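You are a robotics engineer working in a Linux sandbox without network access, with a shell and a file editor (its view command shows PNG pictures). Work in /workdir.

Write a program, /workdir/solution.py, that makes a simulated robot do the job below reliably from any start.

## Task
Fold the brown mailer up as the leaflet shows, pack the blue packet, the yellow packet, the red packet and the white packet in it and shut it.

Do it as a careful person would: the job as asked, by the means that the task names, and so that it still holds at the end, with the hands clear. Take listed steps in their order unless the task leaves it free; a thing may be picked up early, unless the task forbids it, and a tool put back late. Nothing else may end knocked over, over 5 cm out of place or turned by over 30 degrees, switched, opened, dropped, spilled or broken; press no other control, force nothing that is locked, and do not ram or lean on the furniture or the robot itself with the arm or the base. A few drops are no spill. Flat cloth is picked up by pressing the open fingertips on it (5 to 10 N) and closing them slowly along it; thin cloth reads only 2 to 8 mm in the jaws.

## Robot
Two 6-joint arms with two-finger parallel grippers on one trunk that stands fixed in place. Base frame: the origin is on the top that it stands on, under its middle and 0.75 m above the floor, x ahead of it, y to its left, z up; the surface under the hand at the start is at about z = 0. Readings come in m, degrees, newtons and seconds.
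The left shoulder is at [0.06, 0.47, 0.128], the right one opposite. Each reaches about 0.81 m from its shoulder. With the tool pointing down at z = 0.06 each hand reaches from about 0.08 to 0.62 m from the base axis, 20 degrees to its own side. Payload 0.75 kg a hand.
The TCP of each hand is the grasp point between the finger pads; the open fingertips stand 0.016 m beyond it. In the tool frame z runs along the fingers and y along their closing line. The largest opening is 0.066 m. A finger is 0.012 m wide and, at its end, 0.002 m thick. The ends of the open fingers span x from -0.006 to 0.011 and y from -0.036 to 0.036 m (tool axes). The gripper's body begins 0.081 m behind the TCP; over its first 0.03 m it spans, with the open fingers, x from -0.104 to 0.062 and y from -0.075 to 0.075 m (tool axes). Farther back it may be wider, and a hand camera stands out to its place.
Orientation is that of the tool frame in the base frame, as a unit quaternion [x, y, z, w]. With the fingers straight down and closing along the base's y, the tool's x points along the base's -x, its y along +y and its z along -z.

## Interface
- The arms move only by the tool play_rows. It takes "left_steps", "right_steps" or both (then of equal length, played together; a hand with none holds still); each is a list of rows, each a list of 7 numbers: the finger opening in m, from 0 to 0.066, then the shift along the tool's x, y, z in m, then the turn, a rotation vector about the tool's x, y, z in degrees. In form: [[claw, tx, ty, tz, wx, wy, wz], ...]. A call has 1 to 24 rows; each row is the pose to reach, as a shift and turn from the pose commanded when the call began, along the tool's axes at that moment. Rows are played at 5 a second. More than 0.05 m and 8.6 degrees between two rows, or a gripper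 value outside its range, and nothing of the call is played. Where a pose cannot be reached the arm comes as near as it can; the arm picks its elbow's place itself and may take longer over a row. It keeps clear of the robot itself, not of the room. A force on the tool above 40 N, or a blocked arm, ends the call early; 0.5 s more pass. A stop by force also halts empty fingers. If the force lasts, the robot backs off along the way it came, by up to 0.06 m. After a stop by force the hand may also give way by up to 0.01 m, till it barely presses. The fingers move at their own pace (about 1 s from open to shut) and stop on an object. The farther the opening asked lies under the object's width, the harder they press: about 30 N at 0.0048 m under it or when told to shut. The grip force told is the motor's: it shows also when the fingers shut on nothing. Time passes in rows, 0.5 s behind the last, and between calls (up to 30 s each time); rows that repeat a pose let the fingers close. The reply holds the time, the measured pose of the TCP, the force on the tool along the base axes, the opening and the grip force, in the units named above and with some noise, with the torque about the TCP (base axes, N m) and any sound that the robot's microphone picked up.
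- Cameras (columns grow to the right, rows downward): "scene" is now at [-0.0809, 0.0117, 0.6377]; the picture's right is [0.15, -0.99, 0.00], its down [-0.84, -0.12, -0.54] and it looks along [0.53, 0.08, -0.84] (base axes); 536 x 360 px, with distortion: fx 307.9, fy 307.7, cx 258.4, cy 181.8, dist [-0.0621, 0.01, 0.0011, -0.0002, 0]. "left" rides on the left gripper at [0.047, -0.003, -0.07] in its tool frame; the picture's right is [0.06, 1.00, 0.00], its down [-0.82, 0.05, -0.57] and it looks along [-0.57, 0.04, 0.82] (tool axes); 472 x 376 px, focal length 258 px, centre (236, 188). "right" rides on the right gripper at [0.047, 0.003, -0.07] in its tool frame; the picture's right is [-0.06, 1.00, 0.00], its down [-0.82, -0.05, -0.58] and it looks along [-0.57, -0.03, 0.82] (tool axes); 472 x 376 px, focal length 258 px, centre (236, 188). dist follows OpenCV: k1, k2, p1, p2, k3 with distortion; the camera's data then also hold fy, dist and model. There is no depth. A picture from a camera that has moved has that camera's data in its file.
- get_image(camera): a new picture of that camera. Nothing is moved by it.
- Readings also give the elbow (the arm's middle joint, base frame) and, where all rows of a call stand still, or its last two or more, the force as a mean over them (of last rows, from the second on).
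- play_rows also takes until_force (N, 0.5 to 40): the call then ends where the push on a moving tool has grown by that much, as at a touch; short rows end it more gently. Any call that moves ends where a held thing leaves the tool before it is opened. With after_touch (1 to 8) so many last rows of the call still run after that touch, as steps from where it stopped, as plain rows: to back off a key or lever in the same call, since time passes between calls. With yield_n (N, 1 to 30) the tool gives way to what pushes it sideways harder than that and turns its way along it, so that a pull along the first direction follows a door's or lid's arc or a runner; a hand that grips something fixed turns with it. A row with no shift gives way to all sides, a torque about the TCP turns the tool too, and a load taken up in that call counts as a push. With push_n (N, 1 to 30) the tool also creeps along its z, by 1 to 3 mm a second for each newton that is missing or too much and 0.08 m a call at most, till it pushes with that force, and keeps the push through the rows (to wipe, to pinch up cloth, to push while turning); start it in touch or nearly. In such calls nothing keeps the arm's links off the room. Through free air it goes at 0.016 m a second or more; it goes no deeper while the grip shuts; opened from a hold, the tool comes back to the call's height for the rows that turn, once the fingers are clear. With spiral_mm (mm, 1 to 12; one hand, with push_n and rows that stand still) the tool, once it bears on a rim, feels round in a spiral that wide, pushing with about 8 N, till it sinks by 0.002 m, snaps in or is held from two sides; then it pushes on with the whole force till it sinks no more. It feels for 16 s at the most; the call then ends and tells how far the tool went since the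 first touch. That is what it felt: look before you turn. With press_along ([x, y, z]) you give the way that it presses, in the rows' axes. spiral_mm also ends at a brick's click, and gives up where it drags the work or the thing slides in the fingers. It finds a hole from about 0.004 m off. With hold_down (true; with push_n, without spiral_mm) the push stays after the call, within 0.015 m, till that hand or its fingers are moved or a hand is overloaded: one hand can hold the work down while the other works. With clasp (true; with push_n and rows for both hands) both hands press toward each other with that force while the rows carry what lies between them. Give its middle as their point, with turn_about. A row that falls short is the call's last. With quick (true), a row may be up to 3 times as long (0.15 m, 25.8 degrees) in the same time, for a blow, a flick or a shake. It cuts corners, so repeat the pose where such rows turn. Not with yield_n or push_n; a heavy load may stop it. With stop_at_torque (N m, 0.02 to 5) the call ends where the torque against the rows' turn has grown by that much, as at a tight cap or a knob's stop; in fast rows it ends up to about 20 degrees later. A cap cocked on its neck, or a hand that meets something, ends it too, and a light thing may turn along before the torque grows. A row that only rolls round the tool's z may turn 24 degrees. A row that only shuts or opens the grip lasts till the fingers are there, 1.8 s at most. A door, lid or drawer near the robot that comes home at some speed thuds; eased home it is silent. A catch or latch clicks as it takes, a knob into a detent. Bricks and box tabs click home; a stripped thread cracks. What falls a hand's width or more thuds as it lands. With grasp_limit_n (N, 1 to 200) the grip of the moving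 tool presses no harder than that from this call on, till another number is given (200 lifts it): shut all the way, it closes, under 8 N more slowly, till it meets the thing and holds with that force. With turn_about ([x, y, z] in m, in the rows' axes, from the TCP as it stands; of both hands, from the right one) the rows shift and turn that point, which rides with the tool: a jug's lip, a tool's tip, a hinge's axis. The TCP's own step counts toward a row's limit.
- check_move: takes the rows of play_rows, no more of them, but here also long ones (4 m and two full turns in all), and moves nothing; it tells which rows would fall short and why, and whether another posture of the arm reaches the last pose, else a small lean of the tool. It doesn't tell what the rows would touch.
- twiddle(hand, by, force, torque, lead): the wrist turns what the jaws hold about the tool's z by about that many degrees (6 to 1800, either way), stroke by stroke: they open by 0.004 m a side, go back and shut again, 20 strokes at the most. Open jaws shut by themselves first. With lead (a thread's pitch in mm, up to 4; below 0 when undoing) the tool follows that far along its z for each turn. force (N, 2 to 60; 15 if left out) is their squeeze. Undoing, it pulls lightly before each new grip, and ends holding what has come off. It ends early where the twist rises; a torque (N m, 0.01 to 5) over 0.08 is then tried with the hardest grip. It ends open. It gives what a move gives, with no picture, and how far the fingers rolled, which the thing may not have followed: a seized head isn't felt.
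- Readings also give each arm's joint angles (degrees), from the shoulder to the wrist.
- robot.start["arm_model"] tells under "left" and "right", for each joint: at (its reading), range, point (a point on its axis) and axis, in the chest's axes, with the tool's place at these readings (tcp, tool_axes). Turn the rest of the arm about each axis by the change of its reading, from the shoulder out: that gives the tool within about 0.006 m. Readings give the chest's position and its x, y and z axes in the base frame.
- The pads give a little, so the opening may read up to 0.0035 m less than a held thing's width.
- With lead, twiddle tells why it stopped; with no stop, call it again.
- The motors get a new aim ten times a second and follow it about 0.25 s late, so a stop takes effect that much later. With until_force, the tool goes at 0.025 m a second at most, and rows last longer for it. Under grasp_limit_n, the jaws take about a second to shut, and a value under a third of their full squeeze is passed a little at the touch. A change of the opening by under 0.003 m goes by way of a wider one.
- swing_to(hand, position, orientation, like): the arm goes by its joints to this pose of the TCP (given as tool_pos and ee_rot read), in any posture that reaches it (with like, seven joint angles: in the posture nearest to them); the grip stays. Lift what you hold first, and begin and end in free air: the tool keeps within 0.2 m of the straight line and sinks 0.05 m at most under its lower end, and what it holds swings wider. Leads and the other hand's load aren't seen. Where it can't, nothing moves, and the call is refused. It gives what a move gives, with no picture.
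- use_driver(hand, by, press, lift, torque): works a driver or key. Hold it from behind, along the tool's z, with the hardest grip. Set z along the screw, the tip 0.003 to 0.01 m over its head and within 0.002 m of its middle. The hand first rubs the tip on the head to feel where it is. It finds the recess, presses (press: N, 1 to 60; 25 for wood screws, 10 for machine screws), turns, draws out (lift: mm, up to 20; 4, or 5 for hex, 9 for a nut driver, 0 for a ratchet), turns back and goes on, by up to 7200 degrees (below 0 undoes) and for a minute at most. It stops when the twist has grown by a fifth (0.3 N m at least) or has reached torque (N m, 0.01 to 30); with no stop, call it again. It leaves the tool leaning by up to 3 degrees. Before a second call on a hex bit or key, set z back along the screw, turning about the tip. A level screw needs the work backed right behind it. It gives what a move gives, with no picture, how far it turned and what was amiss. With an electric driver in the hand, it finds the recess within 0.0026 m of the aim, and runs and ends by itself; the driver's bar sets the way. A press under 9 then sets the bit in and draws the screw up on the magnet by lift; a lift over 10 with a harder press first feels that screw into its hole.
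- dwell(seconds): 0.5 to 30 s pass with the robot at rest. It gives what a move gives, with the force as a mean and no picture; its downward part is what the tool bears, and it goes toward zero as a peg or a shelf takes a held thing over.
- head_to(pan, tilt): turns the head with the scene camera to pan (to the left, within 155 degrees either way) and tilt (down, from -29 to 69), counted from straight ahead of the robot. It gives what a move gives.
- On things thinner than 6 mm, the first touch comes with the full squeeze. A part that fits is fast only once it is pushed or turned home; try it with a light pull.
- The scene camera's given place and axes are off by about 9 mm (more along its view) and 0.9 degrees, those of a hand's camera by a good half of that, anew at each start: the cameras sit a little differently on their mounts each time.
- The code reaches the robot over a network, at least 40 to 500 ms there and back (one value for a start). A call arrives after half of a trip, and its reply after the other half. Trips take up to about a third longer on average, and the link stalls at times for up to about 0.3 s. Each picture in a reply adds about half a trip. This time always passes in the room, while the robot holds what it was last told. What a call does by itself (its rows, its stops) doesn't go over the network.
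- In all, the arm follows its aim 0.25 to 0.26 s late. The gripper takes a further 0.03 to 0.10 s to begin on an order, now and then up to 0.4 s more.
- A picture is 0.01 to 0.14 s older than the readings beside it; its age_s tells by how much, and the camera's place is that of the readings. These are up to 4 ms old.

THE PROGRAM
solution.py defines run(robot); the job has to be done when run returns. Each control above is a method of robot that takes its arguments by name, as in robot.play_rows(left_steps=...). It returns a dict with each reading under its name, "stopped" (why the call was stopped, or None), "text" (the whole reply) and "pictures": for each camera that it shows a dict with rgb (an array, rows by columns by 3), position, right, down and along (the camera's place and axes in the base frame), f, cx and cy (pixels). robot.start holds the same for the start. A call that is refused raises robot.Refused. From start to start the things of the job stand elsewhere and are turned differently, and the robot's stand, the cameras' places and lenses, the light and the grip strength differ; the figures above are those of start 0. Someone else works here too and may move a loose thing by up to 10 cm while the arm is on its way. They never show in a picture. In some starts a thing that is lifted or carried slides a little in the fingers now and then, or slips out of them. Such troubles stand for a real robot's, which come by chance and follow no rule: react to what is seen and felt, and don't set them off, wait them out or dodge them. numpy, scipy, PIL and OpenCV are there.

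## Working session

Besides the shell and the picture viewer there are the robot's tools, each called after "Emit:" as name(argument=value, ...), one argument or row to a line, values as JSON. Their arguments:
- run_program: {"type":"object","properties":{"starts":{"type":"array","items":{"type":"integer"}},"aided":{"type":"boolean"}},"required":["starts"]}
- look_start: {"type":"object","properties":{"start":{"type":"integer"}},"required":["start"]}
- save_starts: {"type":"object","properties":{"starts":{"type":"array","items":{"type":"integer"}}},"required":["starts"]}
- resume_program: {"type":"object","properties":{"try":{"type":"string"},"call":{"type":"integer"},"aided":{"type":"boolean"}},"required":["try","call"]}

Start 0 reads:
time_s: 0.0
left_tool_pos: [0.2909, 0.3695, 0.2739]
left_ee_rot: [0.001, 1.0, 0.002, -0.006]
left_force: [0.1, -0.1, -1.2]
left_wrist_torque: [0.0, -0.04, 0.02]
left_grip_width: 0.0659
left_grip_force: 0.1
left_joint angles: [23.4, -19.2, 0.0, 101.1, 0.1, 99.0, 23.3]
left_elbow: [0.021, 0.487, 0.431]
right_tool_pos: [0.3955, -0.4688, 0.2034]
right_ee_rot: [-0.002, 1.0, 0.001, -0.007]
right_force: [0.4, -0.4, 1.0]
right_wrist_torque: [-0.02, 0.05, -0.04]
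right_grip_width: 0.0659
right_grip_force: 0.1
right_joint angles: [0.1, -3.8, 0.0, 99.2, 0.1, 85.4, -0.2]
right_elbow: [0.0999, -0.4701, 0.431]
chest position: [-0.0002, -0.0001, 0.1281]
chest axes: [[1.0, 0.0, 0.0], [0.0, 1.0, 0.0], [0.0, 0.0, 1.0]]
head pan, tilt: [8.4, 57.6]
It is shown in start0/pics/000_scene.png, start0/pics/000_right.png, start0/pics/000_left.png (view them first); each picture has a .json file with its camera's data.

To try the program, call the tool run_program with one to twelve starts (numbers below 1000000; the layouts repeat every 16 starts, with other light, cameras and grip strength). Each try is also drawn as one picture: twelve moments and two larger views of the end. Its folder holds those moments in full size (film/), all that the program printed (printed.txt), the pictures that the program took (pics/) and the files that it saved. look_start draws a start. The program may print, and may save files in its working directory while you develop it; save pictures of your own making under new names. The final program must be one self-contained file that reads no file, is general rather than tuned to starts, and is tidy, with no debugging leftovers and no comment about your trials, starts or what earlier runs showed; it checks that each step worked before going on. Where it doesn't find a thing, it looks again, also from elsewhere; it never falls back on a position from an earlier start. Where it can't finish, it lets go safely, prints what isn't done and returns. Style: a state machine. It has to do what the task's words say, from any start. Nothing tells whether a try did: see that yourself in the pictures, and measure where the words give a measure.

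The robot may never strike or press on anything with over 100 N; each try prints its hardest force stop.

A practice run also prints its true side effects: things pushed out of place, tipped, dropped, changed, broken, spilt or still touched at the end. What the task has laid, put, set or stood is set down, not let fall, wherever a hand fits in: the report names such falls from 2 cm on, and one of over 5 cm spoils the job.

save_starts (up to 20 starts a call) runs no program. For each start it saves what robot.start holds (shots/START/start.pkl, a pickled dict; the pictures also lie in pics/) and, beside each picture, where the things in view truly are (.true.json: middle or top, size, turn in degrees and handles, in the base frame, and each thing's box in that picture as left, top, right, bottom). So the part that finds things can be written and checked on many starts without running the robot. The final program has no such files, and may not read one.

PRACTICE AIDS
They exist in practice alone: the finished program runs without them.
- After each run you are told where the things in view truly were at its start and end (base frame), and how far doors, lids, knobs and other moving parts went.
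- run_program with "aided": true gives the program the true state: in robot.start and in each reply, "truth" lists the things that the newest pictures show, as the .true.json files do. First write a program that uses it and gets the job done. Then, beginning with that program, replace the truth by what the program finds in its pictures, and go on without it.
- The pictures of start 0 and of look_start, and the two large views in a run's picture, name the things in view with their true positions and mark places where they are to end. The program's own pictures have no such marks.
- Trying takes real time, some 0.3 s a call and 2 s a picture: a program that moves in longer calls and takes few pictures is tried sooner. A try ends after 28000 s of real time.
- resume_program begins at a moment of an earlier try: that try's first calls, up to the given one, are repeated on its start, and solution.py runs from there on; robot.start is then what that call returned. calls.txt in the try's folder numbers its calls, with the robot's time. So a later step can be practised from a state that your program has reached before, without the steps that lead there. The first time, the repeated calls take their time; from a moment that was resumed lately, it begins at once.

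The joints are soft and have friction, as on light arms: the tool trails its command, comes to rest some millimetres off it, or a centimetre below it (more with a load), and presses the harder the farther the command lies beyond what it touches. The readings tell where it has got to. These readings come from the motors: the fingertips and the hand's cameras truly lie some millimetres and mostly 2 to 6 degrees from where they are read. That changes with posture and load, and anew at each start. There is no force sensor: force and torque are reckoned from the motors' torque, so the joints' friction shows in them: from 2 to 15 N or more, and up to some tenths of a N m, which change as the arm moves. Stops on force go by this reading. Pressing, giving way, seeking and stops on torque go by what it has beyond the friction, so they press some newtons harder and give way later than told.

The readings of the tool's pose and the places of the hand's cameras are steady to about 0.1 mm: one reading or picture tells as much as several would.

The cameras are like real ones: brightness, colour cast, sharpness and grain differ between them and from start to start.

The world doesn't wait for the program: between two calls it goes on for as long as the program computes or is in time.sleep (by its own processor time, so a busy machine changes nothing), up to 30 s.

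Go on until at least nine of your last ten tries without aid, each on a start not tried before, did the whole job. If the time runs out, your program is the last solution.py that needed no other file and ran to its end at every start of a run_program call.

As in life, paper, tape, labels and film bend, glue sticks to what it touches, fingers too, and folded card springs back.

```bash
cd /workdir; ls -laR . | head -50; cat start0/pics/*.json; nproc; free -g
```

```text
.:
total 16
drwxr-xr-x  4 agent agent 4096 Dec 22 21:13 .
drwxr-xr-x 22 root  root  4096 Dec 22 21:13 ..
drwxr-xr-x  2 agent agent 4096 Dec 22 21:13 pics
drwxr-xr-x  3 agent agent 4096 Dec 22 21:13 start0

./pics:
total 8
drwxr-xr-x 2 agent agent 4096 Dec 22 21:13 .
drwxr-xr-x 4 agent agent 4096 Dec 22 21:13 ..

./start0:
total 12
drwxr-xr-x 3 agent agent 4096 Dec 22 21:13 .
drwxr-xr-x 4 agent agent 4096 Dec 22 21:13 ..
drwxr-xr-x 2 agent agent 4096 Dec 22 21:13 pics

./start0/pics:
total 776
drwxr-xr-x 2 agent agent   4096 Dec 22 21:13 .
drwxr-xr-x 3 agent agent   4096 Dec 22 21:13 ..
-rw-r--r-- 1 agent agent    192 Jan  1  1970 000_left.json
-rw-r--r-- 1 agent agent 259949 Jan  1  1970 000_left.png
-rw-r--r-- 1 agent agent    197 Jan  1  1970 000_right.json
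-rw-r--r-- 1 agent agent 204024 Jan  1  1970 000_right.png
-rw-r--r-- 1 agent agent    274 Jan  1  1970 000_scene.json
-rw-r--r-- 1 agent agent 303365 Jan  1  1970 000_scene.png
{"position": [0.244, 0.366, 0.3448], "right": [-0.0591, 0.9983, 0.0048], "down": [0.8229, 0.046, 0.5663], "along": [0.565, 0.0374, -0.8243], "f": 257.5, "cx": 236.0, "cy": 188.0, "age_s": 0.1}{"position": [0.3499, -0.4662, 0.2745], "right": [0.0553, 0.9984, 0.0015], "down": [0.824, -0.0466, 0.5647], "along": [0.5639, -0.03, -0.8253], "f": 257.5, "cx": 236.0, "cy": 188.0, "age_s": 0.121}{"position": [-0.0809, 0.0117, 0.6377], "right": [0.1459, -0.9893, 0.0], "down": [-0.8354, -0.1232, -0.5357], "along": [0.53, 0.0781, -0.8444], "f": 307.9, "cx": 258.4, "cy": 181.8, "fy": 307.7, "dist": [-0.0621, 0.01, 0.0011, -0.0002, 0], "model": "radial", "age_s": 0.117}2
               total        used        free      shared  buff/cache   available
Mem:               3           0           3           0           0           3
Swap:              0           0           0
```

View /workdir/start0/pics/000_scene.png

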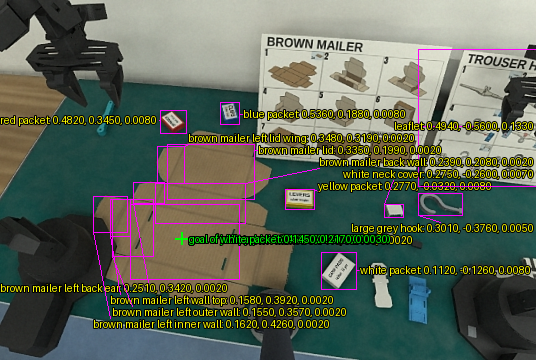

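View /workdir/start0/pics/000_right.png

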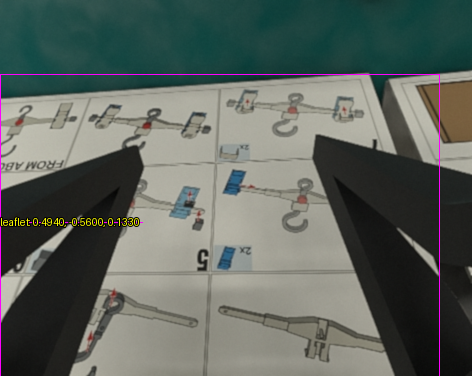

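View /workdir/start0/pics/000_left.png

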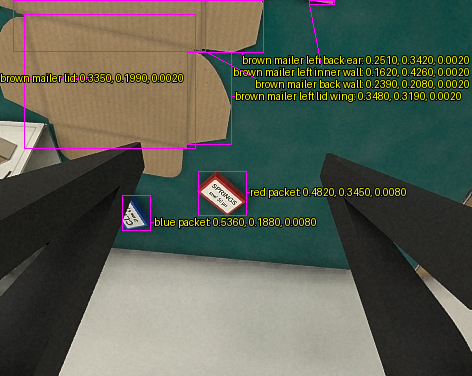

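Emit:
save_starts(
  starts=[0,1,2,3,4,5,6,7,8,9,10,11,12,13,14,15],
)

```text
shots/0: start.pkl, pics/000_scene.true.json, pics/000_right.true.json, pics/000_left.true.json
shots/1: start.pkl, pics/000_scene.true.json, pics/000_right.true.json, pics/000_left.true.json
shots/2: start.pkl, pics/000_scene.true.json, pics/000_right.true.json, pics/000_left.true.json
shots/3: start.pkl, pics/000_scene.true.json, pics/000_right.true.json, pics/000_left.true.json
shots/4: start.pkl, pics/000_scene.true.json, pics/000_right.true.json, pics/000_left.true.json
shots/5: start.pkl, pics/000_scene.true.json, pics/000_right.true.json, pics/000_left.true.json
shots/6: start.pkl, pics/000_scene.true.json, pics/000_right.true.json, pics/000_left.true.json
shots/7: start.pkl, pics/000_scene.true.json, pics/000_right.true.json, pics/000_left.true.json
shots/8: start.pkl, pics/000_scene.true.json, pics/000_right.true.json, pics/000_left.true.json
shots/9: start.pkl, pics/000_scene.true.json, pics/000_right.true.json, pics/000_left.true.json
shots/10: start.pkl, pics/000_scene.true.json, pics/000_right.true.json, pics/000_left.true.json
shots/11: start.pkl, pics/000_scene.true.json, pics/000_right.true.json, pics/000_left.true.json
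shots/12: start.pkl, pics/000_scene.true.json, pics/000_right.true.json, pics/000_left.true.json
shots/13: start.pkl, pics/000_scene.true.json, pics/000_right.true.json, pics/000_left.true.json
shots/14: start.pkl, pics/000_scene.true.json, pics/000_right.true.json, pics/000_left.true.json
shots/15: start.pkl, pics/000_scene.true.json, pics/000_right.true.json, pics/000_left.true.json
```

```bash
cd /workdir; ls shots/0/pics; cat shots/0/pics/000_scene.true.json; python3 -c "
import pickle
d=pickle.load(open('shots/0/start.pkl','rb'))
for k,v in d.items():
    if k!='pictures': print(k,':',v)
print({k:{a:(b if a!='rgb' else b.shape) for a,b in v.items()} for k,v in d['pictures'].items()})
"; python3 -V; pip list 2>/dev/null
```

```text
000_left.json
000_left.png
000_left.true.json
000_right.json
000_right.png
000_right.true.json
000_scene.json
000_scene.png
000_scene.true.json
{"time_s": 0.0, "things": [{"name": "brown mailer", "centre": [0.141, 0.218, 0.002], "size": [0.216, 0.133, 0.003], "yaw": -96.0, "tilt": 0, "foot_top_z": [0.0, 0.003], "box": [130, 204, 239, 279]}, {"name": "blue packet", "centre": [0.536, 0.188, 0.008], "size": [0.065, 0.042, 0.016], "yaw": -158.0, "tilt": 0, "foot_top_z": [0.0, 0.016], "box": [220, 102, 239, 124]}, {"name": "brown mailer inside", "top": [0.145, 0.217, 0.003], "size": [0.172, 0.106], "yaw": -96.0}, {"name": "yellow packet", "centre": [0.277, -0.032, 0.008], "size": [0.065, 0.042, 0.016], "yaw": -87.0, "tilt": 0, "foot_top_z": [0.0, 0.016], "box": [285, 189, 314, 209]}, {"name": "red packet", "centre": [0.482, 0.345, 0.008], "size": [0.065, 0.042, 0.016], "yaw": 49.0, "tilt": 0, "foot_top_z": [0.0, 0.016], "box": [160, 110, 186, 133]}, {"name": "white packet", "centre": [0.112, -0.126, 0.008], "size": [0.065, 0.042, 0.016], "yaw":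 -33.0, "tilt": 0, "foot_top_z": [0.0, 0.016], "box": [321, 252, 356, 289]}, {"name": "leaflet", "centre": [0.494, -0.56, 0.133], "size": [0.42, 0.193, 0.265], "yaw": -90.0, "tilt": 0, "foot_top_z": [0.0, 0.265], "box": [418, 49, 543, 186]}, {"name": "large grey hook", "centre": [0.301, -0.376, 0.005], "size": [0.056, 0.102, 0.01], "yaw": -10.0, "tilt": 0, "foot_top_z": [0.0, 0.011], "box": [418, 193, 462, 215]}, {"name": "brown mailer left back ear", "centre": [0.251, 0.342, 0.002], "handles": [[0.249, 0.367, 0.002]], "moves": "turns", "axis": [1.0, -0.1, 0.0], "pivot": [0.25, 0.312, 0.002], "now": 0.0, "shut_open": [90.0, 0.0], "box": [133, 182, 164, 203]}, {"name": "brown mailer left lid wing", "centre": [0.348, 0.319, 0.002], "handles": [[0.365, 0.339, 0.002]], "moves": "turns", "axis": [1.0, -0.1, 0.0], "pivot": [0.343, 0.295, 0.002], "now": 0.0, "shut_open": [90.0, 0.0], "box": [157, 146, 184, 183]}, {"name": "brown mailer left wall top", "centre": [0.158, 0.392, 0.002], "moves": "turns", "axis": [1.0, -0.1, 0.0], "pivot": [0.158, 0.388, 0.002], "now": 0.0, "shut_open": [90.0, 0.0], "box": [110, 199, 130, 236]}, {"name": "brown mailer left outer wall", "centre": [0.155, 0.357, 0.002], "moves": "turns", "axis": [1.0, -0.1, 0.0], "pivot": [0.152, 0.325, 0.002], "now": 0.0, "shut_open": [90.0, 0.0], "box": [112, 199, 153, 256]}, {"name": "brown mailer left inner wall", "centre": [0.162, 0.426, 0.002], "handles": [[0.164, 0.449, 0.002]], "moves": "turns", "axis": [1.0, -0.1, 0.0], "pivot": [0.159, 0.395, 0.002], "now": 0.0, "shut_open": [90.0, 0.0], "box": [93, 196, 127, 232]}, {"name": "white neck cover", "centre": [0.275, -0.26, 0.007], "size": [0.035, 0.027, 0.013], "yaw": -78.0, "tilt": 0, "foot_top_z": [0.0, 0.013], "box": [384, 204, 403, 217]}, {"name": "brown mailer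 back wall", "centre": [0.239, 0.208, 0.002], "moves": "turns", "axis": [-0.1, -1.0, 0.0], "pivot": [0.208, 0.211, 0.002], "now": -0.0, "shut_open": [90.0, 0.0], "box": [155, 183, 245, 223]}, {"name": "brown mailer lid", "centre": [0.335, 0.199, 0.002], "moves": "turns", "axis": [-0.1, -1.0, 0.0], "pivot": [0.27, 0.205, 0.002], "now": -0.0, "shut_open": [90.0, 0.0], "box": [167, 144, 254, 199]}]}stopped : None
text : time_s: 0.0
left_tool_pos: [0.2909, 0.3695, 0.2739]
left_ee_rot: [0.001, 1.0, 0.002, -0.006]
left_force: [0.1, -0.1, -1.2]
left_wrist_torque: [0.0, -0.04, 0.02]
left_grip_width: 0.0659
left_grip_force: 0.1
left_joint angles: [23.4, -19.2, 0.0, 101.1, 0.1, 99.0, 23.3]
left_elbow: [0.021, 0.487, 0.431]
right_tool_pos: [0.3955, -0.4688, 0.2034]
right_ee_rot: [-0.002, 1.0, 0.001, -0.007]
right_force: [0.4, -0.4, 1.0]
right_wrist_torque: [-0.02, 0.05, -0.04]
right_grip_width: 0.0659
right_grip_force: 0.1
right_joint angles: [0.1, -3.8, 0.0, 99.2, 0.1, 85.4, -0.2]
right_elbow: [0.0999, -0.4701, 0.431]
chest position: [-0.0002, -0.0001, 0.1281]
chest axes: [[1.0, 0.0, 0.0], [0.0, 1.0, 0.0], [0.0, 0.0, 1.0]]
head pan, tilt: [8.4, 57.6]
time_s : 0.0
left_tool_pos : [0.2909, 0.3695, 0.2739]
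left_ee_rot : [0.001, 1.0, 0.002, -0.006]
left_force : [0.1, -0.1, -1.2]
left_wrist_torque : [0.0, -0.04, 0.02]
left_grip_width : 0.0659
left_grip_force : 0.1
left_joint angles : [23.4, -19.2, 0.0, 101.1, 0.1, 99.0, 23.3]
left_elbow : [0.021, 0.487, 0.431]
right_tool_pos : [0.3955, -0.4688, 0.2034]
right_ee_rot : [-0.002, 1.0, 0.001, -0.007]
right_force : [0.4, -0.4, 1.0]
right_wrist_torque : [-0.02, 0.05, -0.04]
right_grip_width : 0.0659
right_grip_force : 0.1
right_joint angles : [0.1, -3.8, 0.0, 99.2, 0.1, 85.4, -0.2]
right_elbow : [0.0999, -0.4701, 0.431]
chest position : [-0.0002, -0.0001, 0.1281]
chest axes : [[1.0, 0.0, 0.0], [0.0, 1.0, 0.0], [0.0, 0.0, 1.0]]
head pan, tilt : [8.4, 57.6]
arm_model : {'left': {'at': [23.43, -19.21, 0.0, 101.06, 0.09, 98.95, 23.32], 'range': [[-175.0, 175.0], [-104.0, 70.0], [0.0, 0.0], [2.0, 178.0], [-175.0, 175.0], [-105.0, 126.0], [-175.0, 175.0]], 'point': [[0.06, 0.47, -0.048], [0.06, 0.47, 0.0], [0.06, 0.47, 0.0], [0.021, 0.4869, 0.3029], [0.2027, 0.4082, 0.3313], [0.2935, 0.3688, 0.3455], [0.2921, 0.3692, 0.2407]], 'axis': [[0.0, 0.0, -1.0], [0.3977, 0.9175, 0.0], [0.0, 0.0, 0.0], [0.3977, 0.9175, 0.0], [-0.9082, 0.3936, -0.1419], [0.3979, 0.9174, -0.0016], [0.0134, -0.004, 0.9999]], 'slides': [False, False, False, False, False, False, False], 'tcp': [0.2909, 0.3696, 0.1458], 'tool_axes': [[-0.9999, 0.0015, 0.0126], [0.0015, 1.0, 0.004], [-0.0126, 0.004, -0.9999]]}, 'right': {'at': [0.12, -3.76, 0.0, 99.16, 0.12, 85.45, -0.16], 'range': [[-175.0, 175.0], [-104.0, 70.0], [0.0, 0.0], [2.0, 178.0], [-175.0, 175.0], [-105.0, 126.0], [-175.0, 175.0]], 'point': [[0.06, -0.47, -0.048], [0.06, -0.47, 0.0], [0.06, -0.47, 0.0], [0.0997, -0.4699, 0.3033], [0.2989, -0.4695, 0.2845], [0.3984, -0.4693, 0.2751], [0.3969, -0.469, 0.1704]], 'axis':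 [[0.0, 0.0, 1.0], [-0.0022, 1.0, 0.0], [0.0, 0.0, 0.0], [-0.0022, 1.0, 0.0], [0.9956, 0.0022, -0.094], [-0.002, 1.0, 0.0022], [-0.0147, 0.0021, -0.9999]], 'slides': [False, False, False, False, False, False, False], 'tcp': [0.3955, -0.4688, 0.0754], 'tool_axes': [[-0.9999, -0.004, 0.0139], [-0.004, 1.0, 0.0022], [-0.0139, 0.0021, -0.9999]]}}
{'scene': {'position': array([-0.0809,  0.0117,  0.6377]), 'right': array([ 0.1459, -0.9893,  0.    ]), 'down': array([-0.8354, -0.1232, -0.5357]), 'along': array([ 0.53  ,  0.0781, -0.8444]), 'f': 307.9, 'cx': 258.4, 'cy': 181.8, 'fy': 307.7, 'dist': array([-0.0621,  0.01  ,  0.0011, -0.0002,  0.    ]), 'model': 'radial', 'age_s': 0.117, 'rgb': (360, 536, 3)}, 'right': {'position': array([ 0.3499, -0.4662,  0.2745]), 'right': array([0.0553, 0.9984, 0.0015]), 'down': array([ 0.824 , -0.0466,  0.5647]), 'along': array([ 0.5639, -0.03  , -0.8253]), 'f': 257.5, 'cx': 236.0, 'cy': 188.0, 'age_s': 0.121, 'rgb': (376, 472, 3)}, 'left': {'position': array([0.244 , 0.366 , 0.3448]), 'right': array([-0.0591,  0.9983,  0.0048]), 'down': array([0.8229, 0.046 , 0.5663]), 'along': array([ 0.565 ,  0.0374, -0.8243]), 'f': 257.5, 'cx': 236.0, 'cy': 188.0, 'age_s': 0.1, 'rgb': (376, 472, 3)}}
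Python 3.13.15
```

```bash
cd /workdir; mkdir -p v; python3 -c "
import pickle, numpy as np
from PIL import Image
for g in range(2):
    ims=[pickle.load(open(f'shots/{i}/start.pkl','rb'))['pictures']['scene']['rgb'] for i in range(g*8,g*8+8)]
    ims.append(ims[0]*0)
    Image.fromarray(np.vstack([np.hstack(ims[i*3:i*3+3]) for i in range(3)])).save(f'v/all{g}.png')
"
```

```text
(no output)
```

View /workdir/v/all0.png

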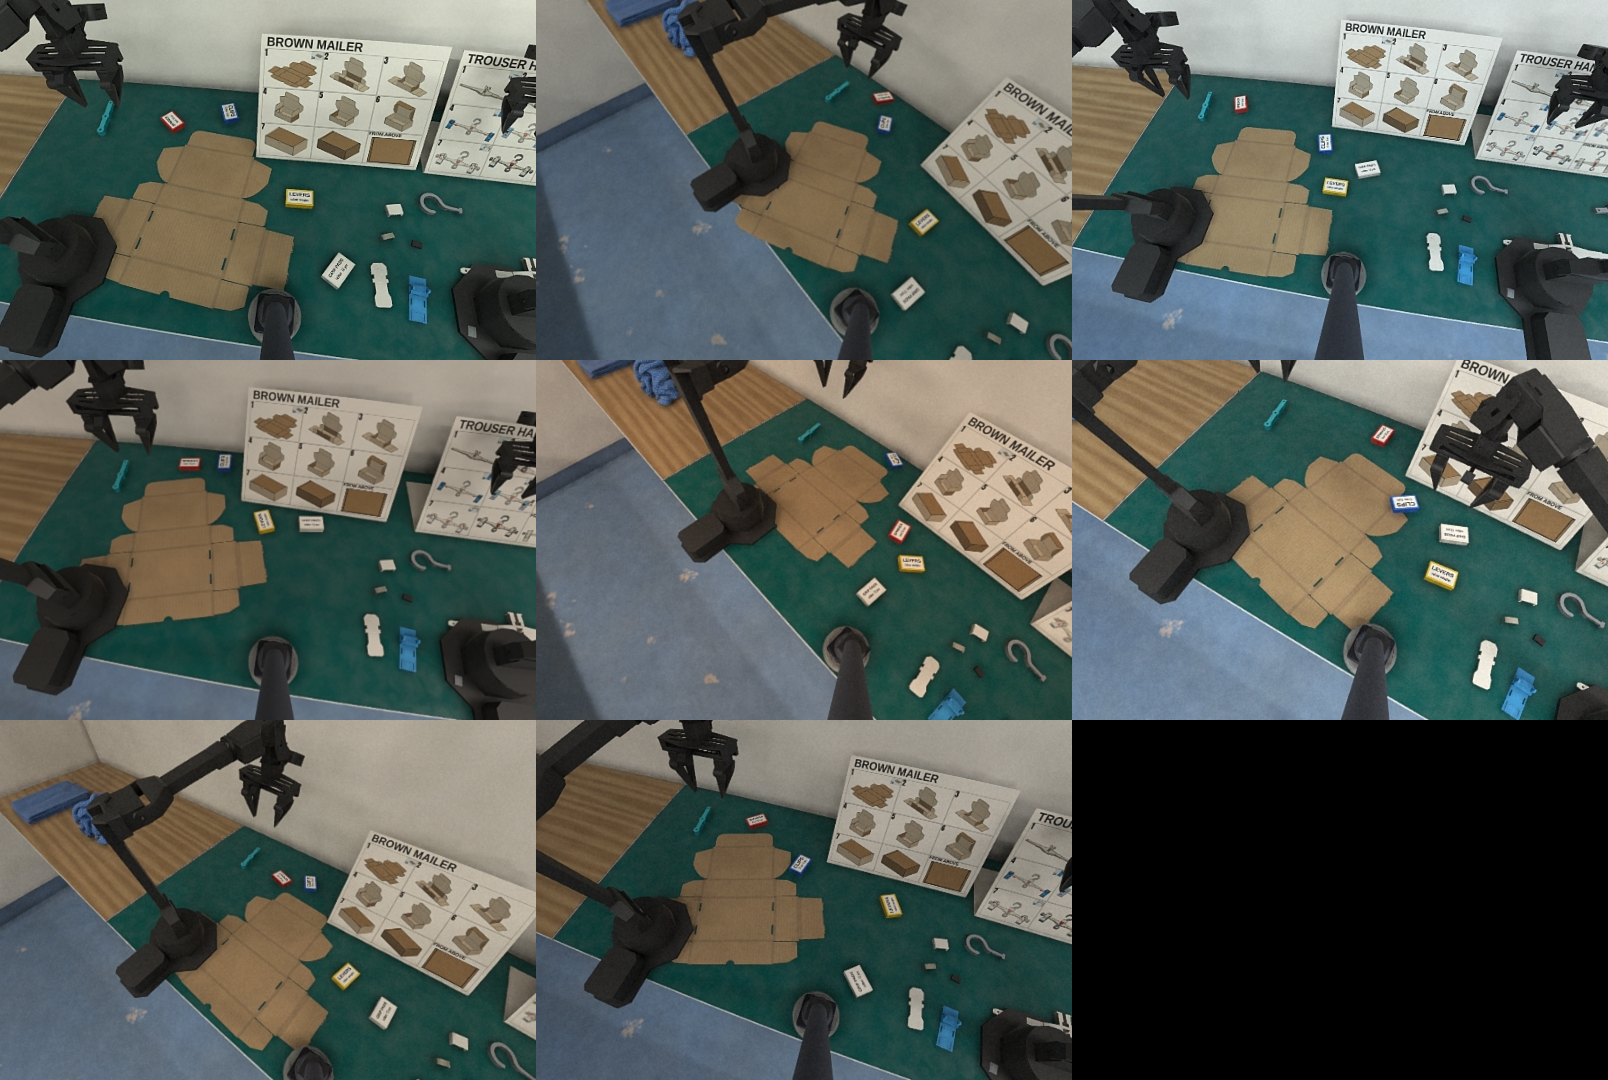

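View /workdir/v/all1.png

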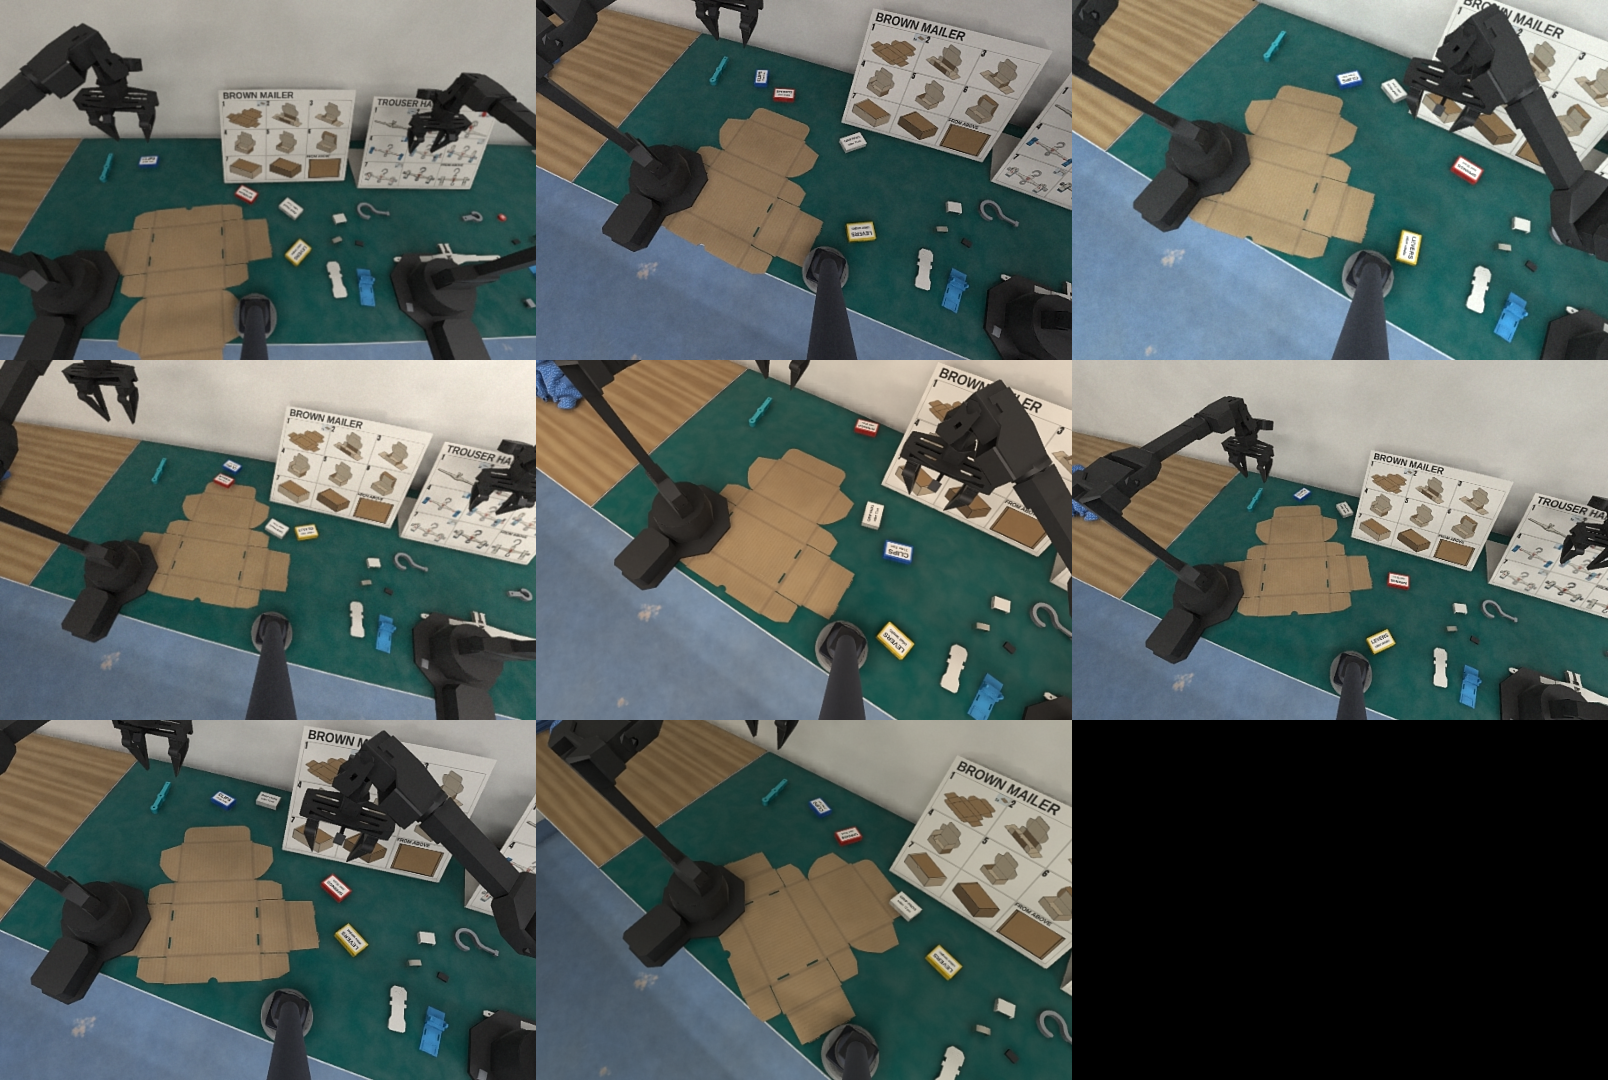

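```bash
cd /workdir; python3 -c "
import json,pickle
for i in range(16):
    T={}
    for c in ['scene','left','right']:
        for t in json.load(open(f'shots/{i}/pics/000_{c}.true.json'))['things']: T[t['name']+str(t.get('centre'))]=t
    d=pickle.load(open(f'shots/{i}/start.pkl','rb'))
    print('---',i,d['left_tool_pos'],d['right_tool_pos'],d['head pan, tilt'],d['pictures']['scene']['position'],d['chest position'],d['pictures']['scene']['f'],d['pictures']['left']['f'])
    for n,t in T.items():
        if 'moves' not in t and 'inside' not in n: print('   ',t['name'],t.get('centre'),t.get('size'),t.get('yaw'))
"; python3 -c "
import pkgutil
print([m.name for m in pkgutil.iter_modules() if 'site-packages' in str(m.module_finder)])"
```

```text
--- 0 [0.2909, 0.3695, 0.2739] [0.3955, -0.4688, 0.2034] [8.4, 57.6] [-0.0809  0.0117  0.6377] [-0.0002, -0.0001, 0.1281] 307.9 257.5
    brown mailer [0.141, 0.218, 0.002] [0.216, 0.133, 0.003] -96.0
    blue packet [0.536, 0.188, 0.008] [0.065, 0.042, 0.016] -158.0
    yellow packet [0.277, -0.032, 0.008] [0.065, 0.042, 0.016] -87.0
    red packet [0.482, 0.345, 0.008] [0.065, 0.042, 0.016] 49.0
    white packet [0.112, -0.126, 0.008] [0.065, 0.042, 0.016] -33.0
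    leaflet [0.494, -0.56, 0.133] [0.42, 0.193, 0.265] -90.0
    large grey hook [0.301, -0.376, 0.005] [0.056, 0.102, 0.01] -10.0
    white neck cover [0.275, -0.26, 0.007] [0.035, 0.027, 0.013] -78.0
--- 1 [0.363, 0.3967, 0.2478] [0.3957, -0.4704, 0.2035] [50.7, 58.8] [-0.1127  0.0578  0.6421] [0.0002, -0.0001, 0.1281] 253.8 257.5
    brown mailer [0.09, 0.264, 0.002] [0.216, 0.133, 0.003] -62.0
    blue packet [0.486, 0.331, 0.008] [0.065, 0.042, 0.016] 32.0
    yellow packet [0.302, 0.033, 0.008] [0.065, 0.042, 0.016] -4.0
    red packet [0.581, 0.421, 0.008] [0.065, 0.042, 0.016] 153.0
    white packet [0.13, -0.053, 0.008] [0.065, 0.042, 0.016] 176.0
    leaflet [0.494, -0.56, 0.133] [0.42, 0.193, 0.265] -90.0
    large grey hook [0.301, -0.376, 0.005] [0.056, 0.102, 0.01] -10.0
    teal dryer arm [0.475, 0.548, 0.008] [0.126, 0.021, 0.016] -173.0
    white neck cover [0.275, -0.26, 0.007] [0.035, 0.027, 0.013] -78.0
    black grip pad [0.195, -0.305, 0.004] [0.022, 0.014, 0.008] -105.0
--- 2 [0.2967, 0.4456, 0.2468] [0.3954, -0.4697, 0.2032] [9.7, 61.4] [-0.0898  0.012   0.6387] [0.0, -0.0002, 0.128] 254.7 257.5
    brown mailer [0.096, 0.29, 0.002] [0.216, 0.133, 0.003] -88.0
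    blue packet [0.376, 0.109, 0.008] [0.065, 0.042, 0.016] 13.0
    yellow packet [0.233, 0.055, 0.008] [0.065, 0.042, 0.016] -90.0
    red packet [0.502, 0.428, 0.008] [0.065, 0.042, 0.016] 22.0
    white packet [0.304, -0.028, 0.008] [0.065, 0.042, 0.016] -69.0
    leaflet [0.494, -0.56, 0.133] [0.42, 0.193, 0.265] -90.0
    large grey hook [0.301, -0.376, 0.005] [0.056, 0.102, 0.01] -10.0
    white neck cover [0.275, -0.26, 0.007] [0.035, 0.027, 0.013] -78.0
    teal dryer arm [0.475, 0.548, 0.008] [0.126, 0.021, 0.016] -173.0
--- 3 [0.3097, 0.3291, 0.2877] [0.3955, -0.4693, 0.2033] [9.3, 58.6] [-0.086   0.0122  0.6424] [0.0, 0.0001, 0.128] 279.9 257.5
    brown mailer [0.18, 0.286, 0.002] [0.216, 0.133, 0.003] -74.0
    blue packet [0.576, 0.231, 0.008] [0.065, 0.042, 0.016] 8.0
    yellow packet [0.363, 0.071, 0.008] [0.065, 0.042, 0.016] 23.0
    red packet [0.555, 0.342, 0.008] [0.065, 0.042, 0.016] -81.0
    white packet [0.375, -0.059, 0.008] [0.065, 0.042, 0.016] -82.0
    leaflet [0.494, -0.56, 0.133] [0.42, 0.193, 0.265] -90.0
    large grey hook [0.301, -0.376, 0.005] [0.056, 0.102, 0.01] -10.0
    white neck cover [0.275, -0.26, 0.007] [0.035, 0.027, 0.013] -78.0
--- 4 [0.3738, 0.4288, 0.2971] [0.3954, -0.47, 0.2033] [46.2, 61.8] [-0.1111  0.0509  0.6382] [0.0001, -0.0001, 0.1282] 243.7 257.5
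    brown mailer [0.233, 0.37, 0.002] [0.216, 0.133, 0.003] -91.0
    blue packet [0.597, 0.291, 0.008] [0.065, 0.042, 0.016] -121.0
    yellow packet [0.302, 0.02, 0.008] [0.065, 0.042, 0.016] -47.0
    red packet [0.363, 0.104, 0.008] [0.065, 0.042, 0.016] 11.0
    white packet [0.157, 0.046, 0.008] [0.065, 0.042, 0.016] -5.0
    leaflet [0.494, -0.51, 0.133] [0.42, 0.193, 0.265] -90.0
    large grey hook [0.301, -0.326, 0.005] [0.056, 0.102, 0.01] -10.0
    white hanger frame [0.157, -0.51, 0.01] [0.332, 0.064, 0.019] -90.0
    white neck cover [0.275, -0.21, 0.007] [0.035, 0.027, 0.013] -78.0
--- 5 [0.3555, 0.4281, 0.2618] [0.2886, -0.006, 0.2038] [28.9, 63.0] [-0.0997  0.0333  0.6367] [0.0, 0.0002, 0.128] 301.2 257.5
    brown mailer [0.136, 0.254, 0.002] [0.216, 0.133, 0.003] -104.0
    blue packet [0.362, 0.079, 0.01] [0.065, 0.042, 0.016] 127.0
    yellow packet [0.226, -0.07, 0.008] [0.065, 0.042, 0.016] -86.0
    red packet [0.554, 0.227, 0.008] [0.065, 0.042, 0.016] -3.0
    white packet [0.342, -0.06, 0.008] [0.065, 0.042, 0.016] 111.0
    leaflet [0.541, -0.101, 0.133] [0.42, 0.193, 0.265] -92.0
    teal dryer arm [0.475, 0.548, 0.008] [0.126, 0.021, 0.016] -173.0
--- 6 [0.3504, 0.3869, 0.313] [0.3959, -0.4702, 0.2032] [38.8, 51.3] [-0.0947  0.0524  0.6524] [0.0002, 0.0001, 0.128] 244.2 257.5
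    brown mailer [0.096, 0.266, 0.002] [0.216, 0.133, 0.003] -92.0
    blue packet [0.499, 0.289, 0.008] [0.065, 0.042, 0.016] 32.0
    yellow packet [0.257, 0.033, 0.008] [0.065, 0.042, 0.016] -13.0
    red packet [0.455, 0.384, 0.008] [0.065, 0.042, 0.016] -107.0
    white packet [0.227, -0.085, 0.008] [0.065, 0.042, 0.016] -3.0
    leaflet [0.494, -0.56, 0.133] [0.42, 0.193, 0.265] -90.0
    large grey hook [0.301, -0.376, 0.005] [0.056, 0.102, 0.01] -10.0
    white neck cover [0.275, -0.26, 0.007] [0.035, 0.027, 0.013] -78.0
    black grip pad [0.195, -0.305, 0.004] [0.022, 0.014, 0.008] -105.0
    wide steel spring [0.2, -0.235, 0.01] [0.029, 0.012, 0.021] -70.0
    teal dryer arm [0.475, 0.548, 0.008] [0.126, 0.021, 0.016] -173.0
--- 7 [0.3153, 0.3502, 0.2976] [0.3956, -0.4701, 0.2034] [19.5, 59.4] [-0.0905  0.0247  0.6412] [-0.0, 0.0001, 0.128] 268.1 257.5
    brown mailer [0.171, 0.279, 0.002] [0.216, 0.133, 0.003] -70.0
    blue packet [0.4, 0.167, 0.008] [0.065, 0.042, 0.016] -12.0
    yellow packet [0.346, -0.116, 0.008] [0.065, 0.042, 0.016] 27.0
    red packet [0.531, 0.369, 0.008] [0.065, 0.042, 0.016] -47.0
    white packet [0.111, -0.073, 0.008] [0.065, 0.042, 0.016] 41.0
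    leaflet [0.494, -0.56, 0.133] [0.42, 0.193, 0.265] -90.0
    large grey hook [0.301, -0.376, 0.005] [0.056, 0.102, 0.01] -10.0
    white neck cover [0.275, -0.26, 0.007] [0.035, 0.027, 0.013] -78.0
    black grip pad [0.195, -0.305, 0.004] [0.022, 0.014, 0.008] -105.0
    white hanger frame [0.157, -0.56, 0.01] [0.332, 0.064, 0.019] -90.0
--- 8 [0.3139, 0.2767, 0.3052] [0.3954, -0.47, 0.2036] [0.2, 52.4] [-7.740e-02  2.000e-04  6.508e-01] [0.0001, -0.0002, 0.128] 235.2 257.5
    brown mailer [0.185, 0.199, 0.002] [0.216, 0.133, 0.003] 97.0
    blue packet [0.505, 0.399, 0.008] [0.065, 0.042, 0.016] -85.0
    yellow packet [0.167, -0.12, 0.008] [0.065, 0.042, 0.016] 136.0
    red packet [0.362, 0.032, 0.008] [0.065, 0.042, 0.016] 59.0
    white packet [0.31, -0.111, 0.008] [0.065, 0.042, 0.016] 47.0
    leaflet [0.494, -0.56, 0.133] [0.42, 0.193, 0.265] -90.0
    large grey hook [0.301, -0.376, 0.005] [0.056, 0.102, 0.01] -10.0
    white neck cover [0.275, -0.26, 0.007] [0.035, 0.027, 0.013] -78.0
    black grip pad [0.195, -0.305, 0.004] [0.022, 0.014, 0.008] -105.0
    white hanger frame [0.157, -0.56, 0.01] [0.332, 0.064, 0.019] -90.0
    small grey hook [0.28, -0.708, 0.006] [0.036, 0.072, 0.012] 10.0
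--- 9 [0.3521, 0.3721, 0.2583] [0.3956, -0.4697, 0.2034] [22.8, 64.2] [-0.0981  0.0261  0.6353] [-0.0001, 0.0001, 0.1279] 261.8 257.5
    brown mailer [0.066, 0.284, 0.002] [0.216, 0.133, 0.003] -93.0
    blue packet [0.497, 0.398, 0.008] [0.065, 0.042, 0.016] 20.0
    yellow packet [0.121, -0.051, 0.008] [0.065, 0.042, 0.016] 117.0
    red packet [0.456, 0.298, 0.008] [0.065, 0.042, 0.016] -72.0
    white packet [0.365, 0.043, 0.008] [0.065, 0.042, 0.016] -46.0
    leaflet [0.494, -0.56, 0.133] [0.42, 0.193, 0.265] -90.0
    large grey hook [0.301, -0.376, 0.005] [0.056, 0.102, 0.01] -10.0
    white neck cover [0.275, -0.26, 0.007] [0.035, 0.027, 0.013] -78.0
    teal dryer arm [0.475, 0.548, 0.008] [0.126, 0.021, 0.016] -173.0
    black grip pad [0.195, -0.305, 0.004] [0.022, 0.014, 0.008] -105.0
    white hanger frame [0.157, -0.56, 0.01] [0.332, 0.064, 0.019] -90.0
--- 10 [0.3215, 0.4765, 0.2923] [0.2885, 0.0141, 0.2044] [30.0, 65.1] [-0.1029  0.033   0.6343] [-0.0, 0.0001, 0.1281] 298.1 257.5
    brown mailer [0.07, 0.288, 0.002] [0.216, 0.133, 0.003] -78.0
    blue packet [0.463, 0.284, 0.008] [0.065, 0.042, 0.016] 138.0
    yellow packet [0.101, -0.052, 0.008] [0.065, 0.042, 0.016] -168.0
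    red packet [0.348, -0.103, 0.008] [0.065, 0.042, 0.016] 82.0
    white packet [0.489, 0.156, 0.008] [0.065, 0.042, 0.016] 58.0
    leaflet [0.538, -0.119, 0.133] [0.42, 0.193, 0.265] -90.0
    wide steel spring [0.2, -0.235, 0.01] [0.029, 0.012, 0.021] -70.0
    teal dryer arm [0.475, 0.548, 0.008] [0.126, 0.021, 0.016] -173.0
--- 11 [0.3288, 0.4593, 0.3332] [0.3957, -0.4696, 0.2037] [14.6, 58.7] [-0.0877  0.0188  0.6422] [0.0002, -0.0001, 0.1282] 232.4 257.5
    brown mailer [0.165, 0.229, 0.002] [0.216, 0.133, 0.003] -85.0
    blue packet [0.563, 0.28, 0.008] [0.065, 0.042, 0.016] 70.0
    yellow packet [0.333, -0.043, 0.008] [0.065, 0.042, 0.016] -66.0
    red packet [0.482, 0.286, 0.011] [0.065, 0.042, 0.016] -107.0
    white packet [0.323, 0.052, 0.008] [0.065, 0.042, 0.016] 69.0
    leaflet [0.494, -0.56, 0.133] [0.42, 0.193, 0.265] -90.0
    large grey hook [0.301, -0.376, 0.005] [0.056, 0.102, 0.01] -10.0
    white neck cover [0.275, -0.26, 0.007] [0.035, 0.027, 0.013] -78.0
    black grip pad [0.195, -0.305, 0.004] [0.022, 0.014, 0.008] -105.0
    white hanger frame [0.157, -0.56, 0.01] [0.332, 0.064, 0.019] -90.0
    small grey hook [0.28, -0.708, 0.006] [0.036, 0.072, 0.012] 10.0
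    wide steel spring [0.2, -0.235, 0.01] [0.029, 0.012, 0.021] -70.0
    teal dryer arm [0.475, 0.548, 0.008] [0.126, 0.021, 0.016] -173.0
--- 12 [0.3769, 0.3924, 0.2399] [0.2886, 0.0014, 0.2037] [33.6, 64.3] [-0.1042  0.0372  0.6352] [0.0001, 0.0002, 0.128] 292.8 257.5
    brown mailer [0.095, 0.289, 0.002] [0.216, 0.133, 0.003] -89.0
    blue packet [0.264, -0.009, 0.008] [0.065, 0.042, 0.016] 107.0
    yellow packet [0.076, -0.089, 0.008] [0.065, 0.042, 0.016] 78.0
    red packet [0.592, 0.239, 0.008] [0.065, 0.042, 0.016] 103.0
    white packet [0.323, 0.087, 0.008] [0.065, 0.042, 0.016] 14.0
    leaflet [0.533, -0.094, 0.133] [0.42, 0.193, 0.265] -87.0
    teal dryer arm [0.475, 0.548, 0.008] [0.126, 0.021, 0.016] -173.0
--- 13 [0.3809, 0.4338, 0.2284] [0.3955, -0.4698, 0.2033] [19.4, 53.3] [-0.0799  0.0281  0.6451] [-0.0001, -0.0, 0.1281] 234.0 257.5
    brown mailer [0.215, 0.248, 0.002] [0.216, 0.133, 0.003] -67.0
    blue packet [0.568, 0.38, 0.008] [0.065, 0.042, 0.016] -21.0
    yellow packet [0.104, -0.054, 0.008] [0.065, 0.042, 0.016] -47.0
    red packet [0.304, -0.067, 0.008] [0.065, 0.042, 0.016] 98.0
    white packet [0.545, 0.187, 0.008] [0.065, 0.042, 0.016] 44.0
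    leaflet [0.494, -0.56, 0.133] [0.42, 0.193, 0.265] -90.0
    large grey hook [0.301, -0.376, 0.005] [0.056, 0.102, 0.01] -10.0
    teal dryer arm [0.475, 0.548, 0.008] [0.126, 0.021, 0.016] -173.0
    white neck cover [0.275, -0.26, 0.007] [0.035, 0.027, 0.013] -78.0
--- 14 [0.3433, 0.3952, 0.2497] [0.2889, 0.0066, 0.2066] [20.8, 61.6] [-0.0936  0.0253  0.6385] [0.0001, -0.0001, 0.1282] 296.6 257.5
    brown mailer [0.135, 0.217, 0.002] [0.216, 0.133, 0.003] -68.0
    blue packet [0.526, 0.361, 0.008] [0.065, 0.042, 0.016] -106.0
    yellow packet [0.21, -0.091, 0.008] [0.065, 0.042, 0.016] 56.0
    red packet [0.335, -0.028, 0.008] [0.065, 0.042, 0.016] 59.0
    white packet [0.572, 0.233, 0.008] [0.065, 0.042, 0.016] -93.0
    leaflet [0.525, -0.062, 0.133] [0.42, 0.193, 0.265] -84.0
--- 15 [0.3373, 0.4749, 0.2966] [0.3956, -0.4699, 0.2034] [39.0, 59.1] [-0.1023  0.0467  0.6417] [0.0002, 0.0, 0.1282] 295.5 257.5
    brown mailer [0.113, 0.271, 0.002] [0.216, 0.133, 0.003] -114.0
    blue packet [0.507, 0.444, 0.008] [0.065, 0.042, 0.016] 68.0
    yellow packet [0.285, -0.062, 0.008] [0.065, 0.042, 0.016] 77.0
    red packet [0.463, 0.311, 0.008] [0.065, 0.042, 0.016] 150.0
    white packet [0.357, 0.074, 0.011] [0.065, 0.042, 0.016] -104.0
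    leaflet [0.494, -0.51, 0.133] [0.42, 0.193, 0.265] -90.0
    large grey hook [0.301, -0.326, 0.005] [0.056, 0.102, 0.01] -10.0
    teal dryer arm [0.475, 0.598, 0.008] [0.126, 0.021, 0.016] -173.0
    white neck cover [0.275, -0.21, 0.007] [0.035, 0.027, 0.013] -78.0
    black grip pad [0.195, -0.255, 0.004] [0.022, 0.014, 0.008] -105.0
['OpenGL', 'PIL', 'absl', 'etils', 'fsspec', 'glfw', 'importlib_resources', 'mujoco', 'numpy', 'scipy', 'typing_extensions', 'zipp']
```

```bash
cd /workdir; python3 -c "
import mujoco, cv2; print(mujoco.__version__, cv2.__version__)"
cat > base.py <<'EOF'
import numpy as np, pickle, time
from scipy.spatial.transform import Rotation as Rot, Slerp

def frame(z, y):
    z = np.array(z, float); z /= np.linalg.norm(z)
    y = np.array(y, float); y -= z * (y @ z); y /= np.linalg.norm(y)
    return Rot.from_matrix(np.column_stack([np.cross(y, z), y, z]))

class Bot:
    def __init__(s, robot):
        s.r = robot; s.last = robot.start
        s.cmd = {h: [np.array(s.last[h + '_tool_pos']), Rot.from_quat(s.last[h + '_ee_rot']), min(0.066, max(0, s.last[h + '_grip_width']))] for h in ('left', 'right')}
    def move(s, h, p=None, R=None, g=None, v=0.03, w=8.0, hold=0, **kw):
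        p0, R0, g0 = s.cmd[h]
        p = p0 if p is None else np.array(p, float); R = R0 if R is None else R; g = g0 if g is None else g
        n = max(1, int(np.ceil(max(np.linalg.norm(p - p0) / v, np.degrees((R0.inv() * R).magnitude()) / w))))
        sl = Slerp([0, 1], Rot.concatenate([R0, R]))
        path = [(p0 + (p - p0) * t, sl(t)) for t in np.arange(1, n + 1) / n] + [(p, R)] * hold
        while path:
            chunk, path = path[:24], path[24:]
            pc, Rc, _ = s.cmd[h]
            rows = [[g, *Rc.inv().apply(a - pc), *np.degrees((Rc.inv() * b).as_rotvec())] for a, b in chunk]
            s.last = s.r.play_rows(**{h + '_steps': [[float(x) for x in r] for r in rows]}, **kw)
            s.cmd[h] = [chunk[-1][0], chunk[-1][1], g]
            if s.last['stopped']:
                print('STOP', s.last['stopped'])
                s.cmd[h] = [np.array(s.last[h + '_tool_pos']), Rot.from_quat(s.last[h + '_ee_rot']), g]
                break
        return s.last
EOF
cat base.py > solution.py; cat >> solution.py <<'EOF'

def run(robot):
    b = Bot(robot)
    out = []
    print([a for a in dir(robot) if not a.startswith('_')])
    r = robot.head_to(pan=-10, tilt=40); print(r['text']); print(r.keys(), r['pictures'].keys()); out.append(r)
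    b.move('right', [0.3, -0.4, 0.35])
    R = frame([np.cos(np.radians(5)), 0, -np.sin(np.radians(5))], [0, -1, 0])
    print(robot.swing_to(hand='right', position=[0.3, -0.25, 0.3], orientation=[float(x) for x in R.as_quat()])['text'])
    b.cmd['right'][:2] = [np.array([0.3, -0.25, 0.3]), R]
    for p in [[0.36, -0.12, 0.25], [0.47, 0.0, 0.245], [0.47, -0.12, 0.245], [0.47, -0.24, 0.245], [0.42, -0.24, 0.17], [0.42, -0.12, 0.17], [0.42, 0.0, 0.17]]:
        r = b.move('right', p, R, hold=2); print(p, r['text']); print(r['pictures'].keys())
        r = robot.get_image(camera='right'); out.append(r)
    print(r['text'])
    b.move('right', [0.3, -0.25, 0.3])
    out.append(robot.head_to(pan=40, tilt=62))
    out.append(robot.get_image(camera='scene'))
    pickle.dump(out, open('out.pkl', 'wb'))
EOF
```

```text
3.10.0 4.12.0
```

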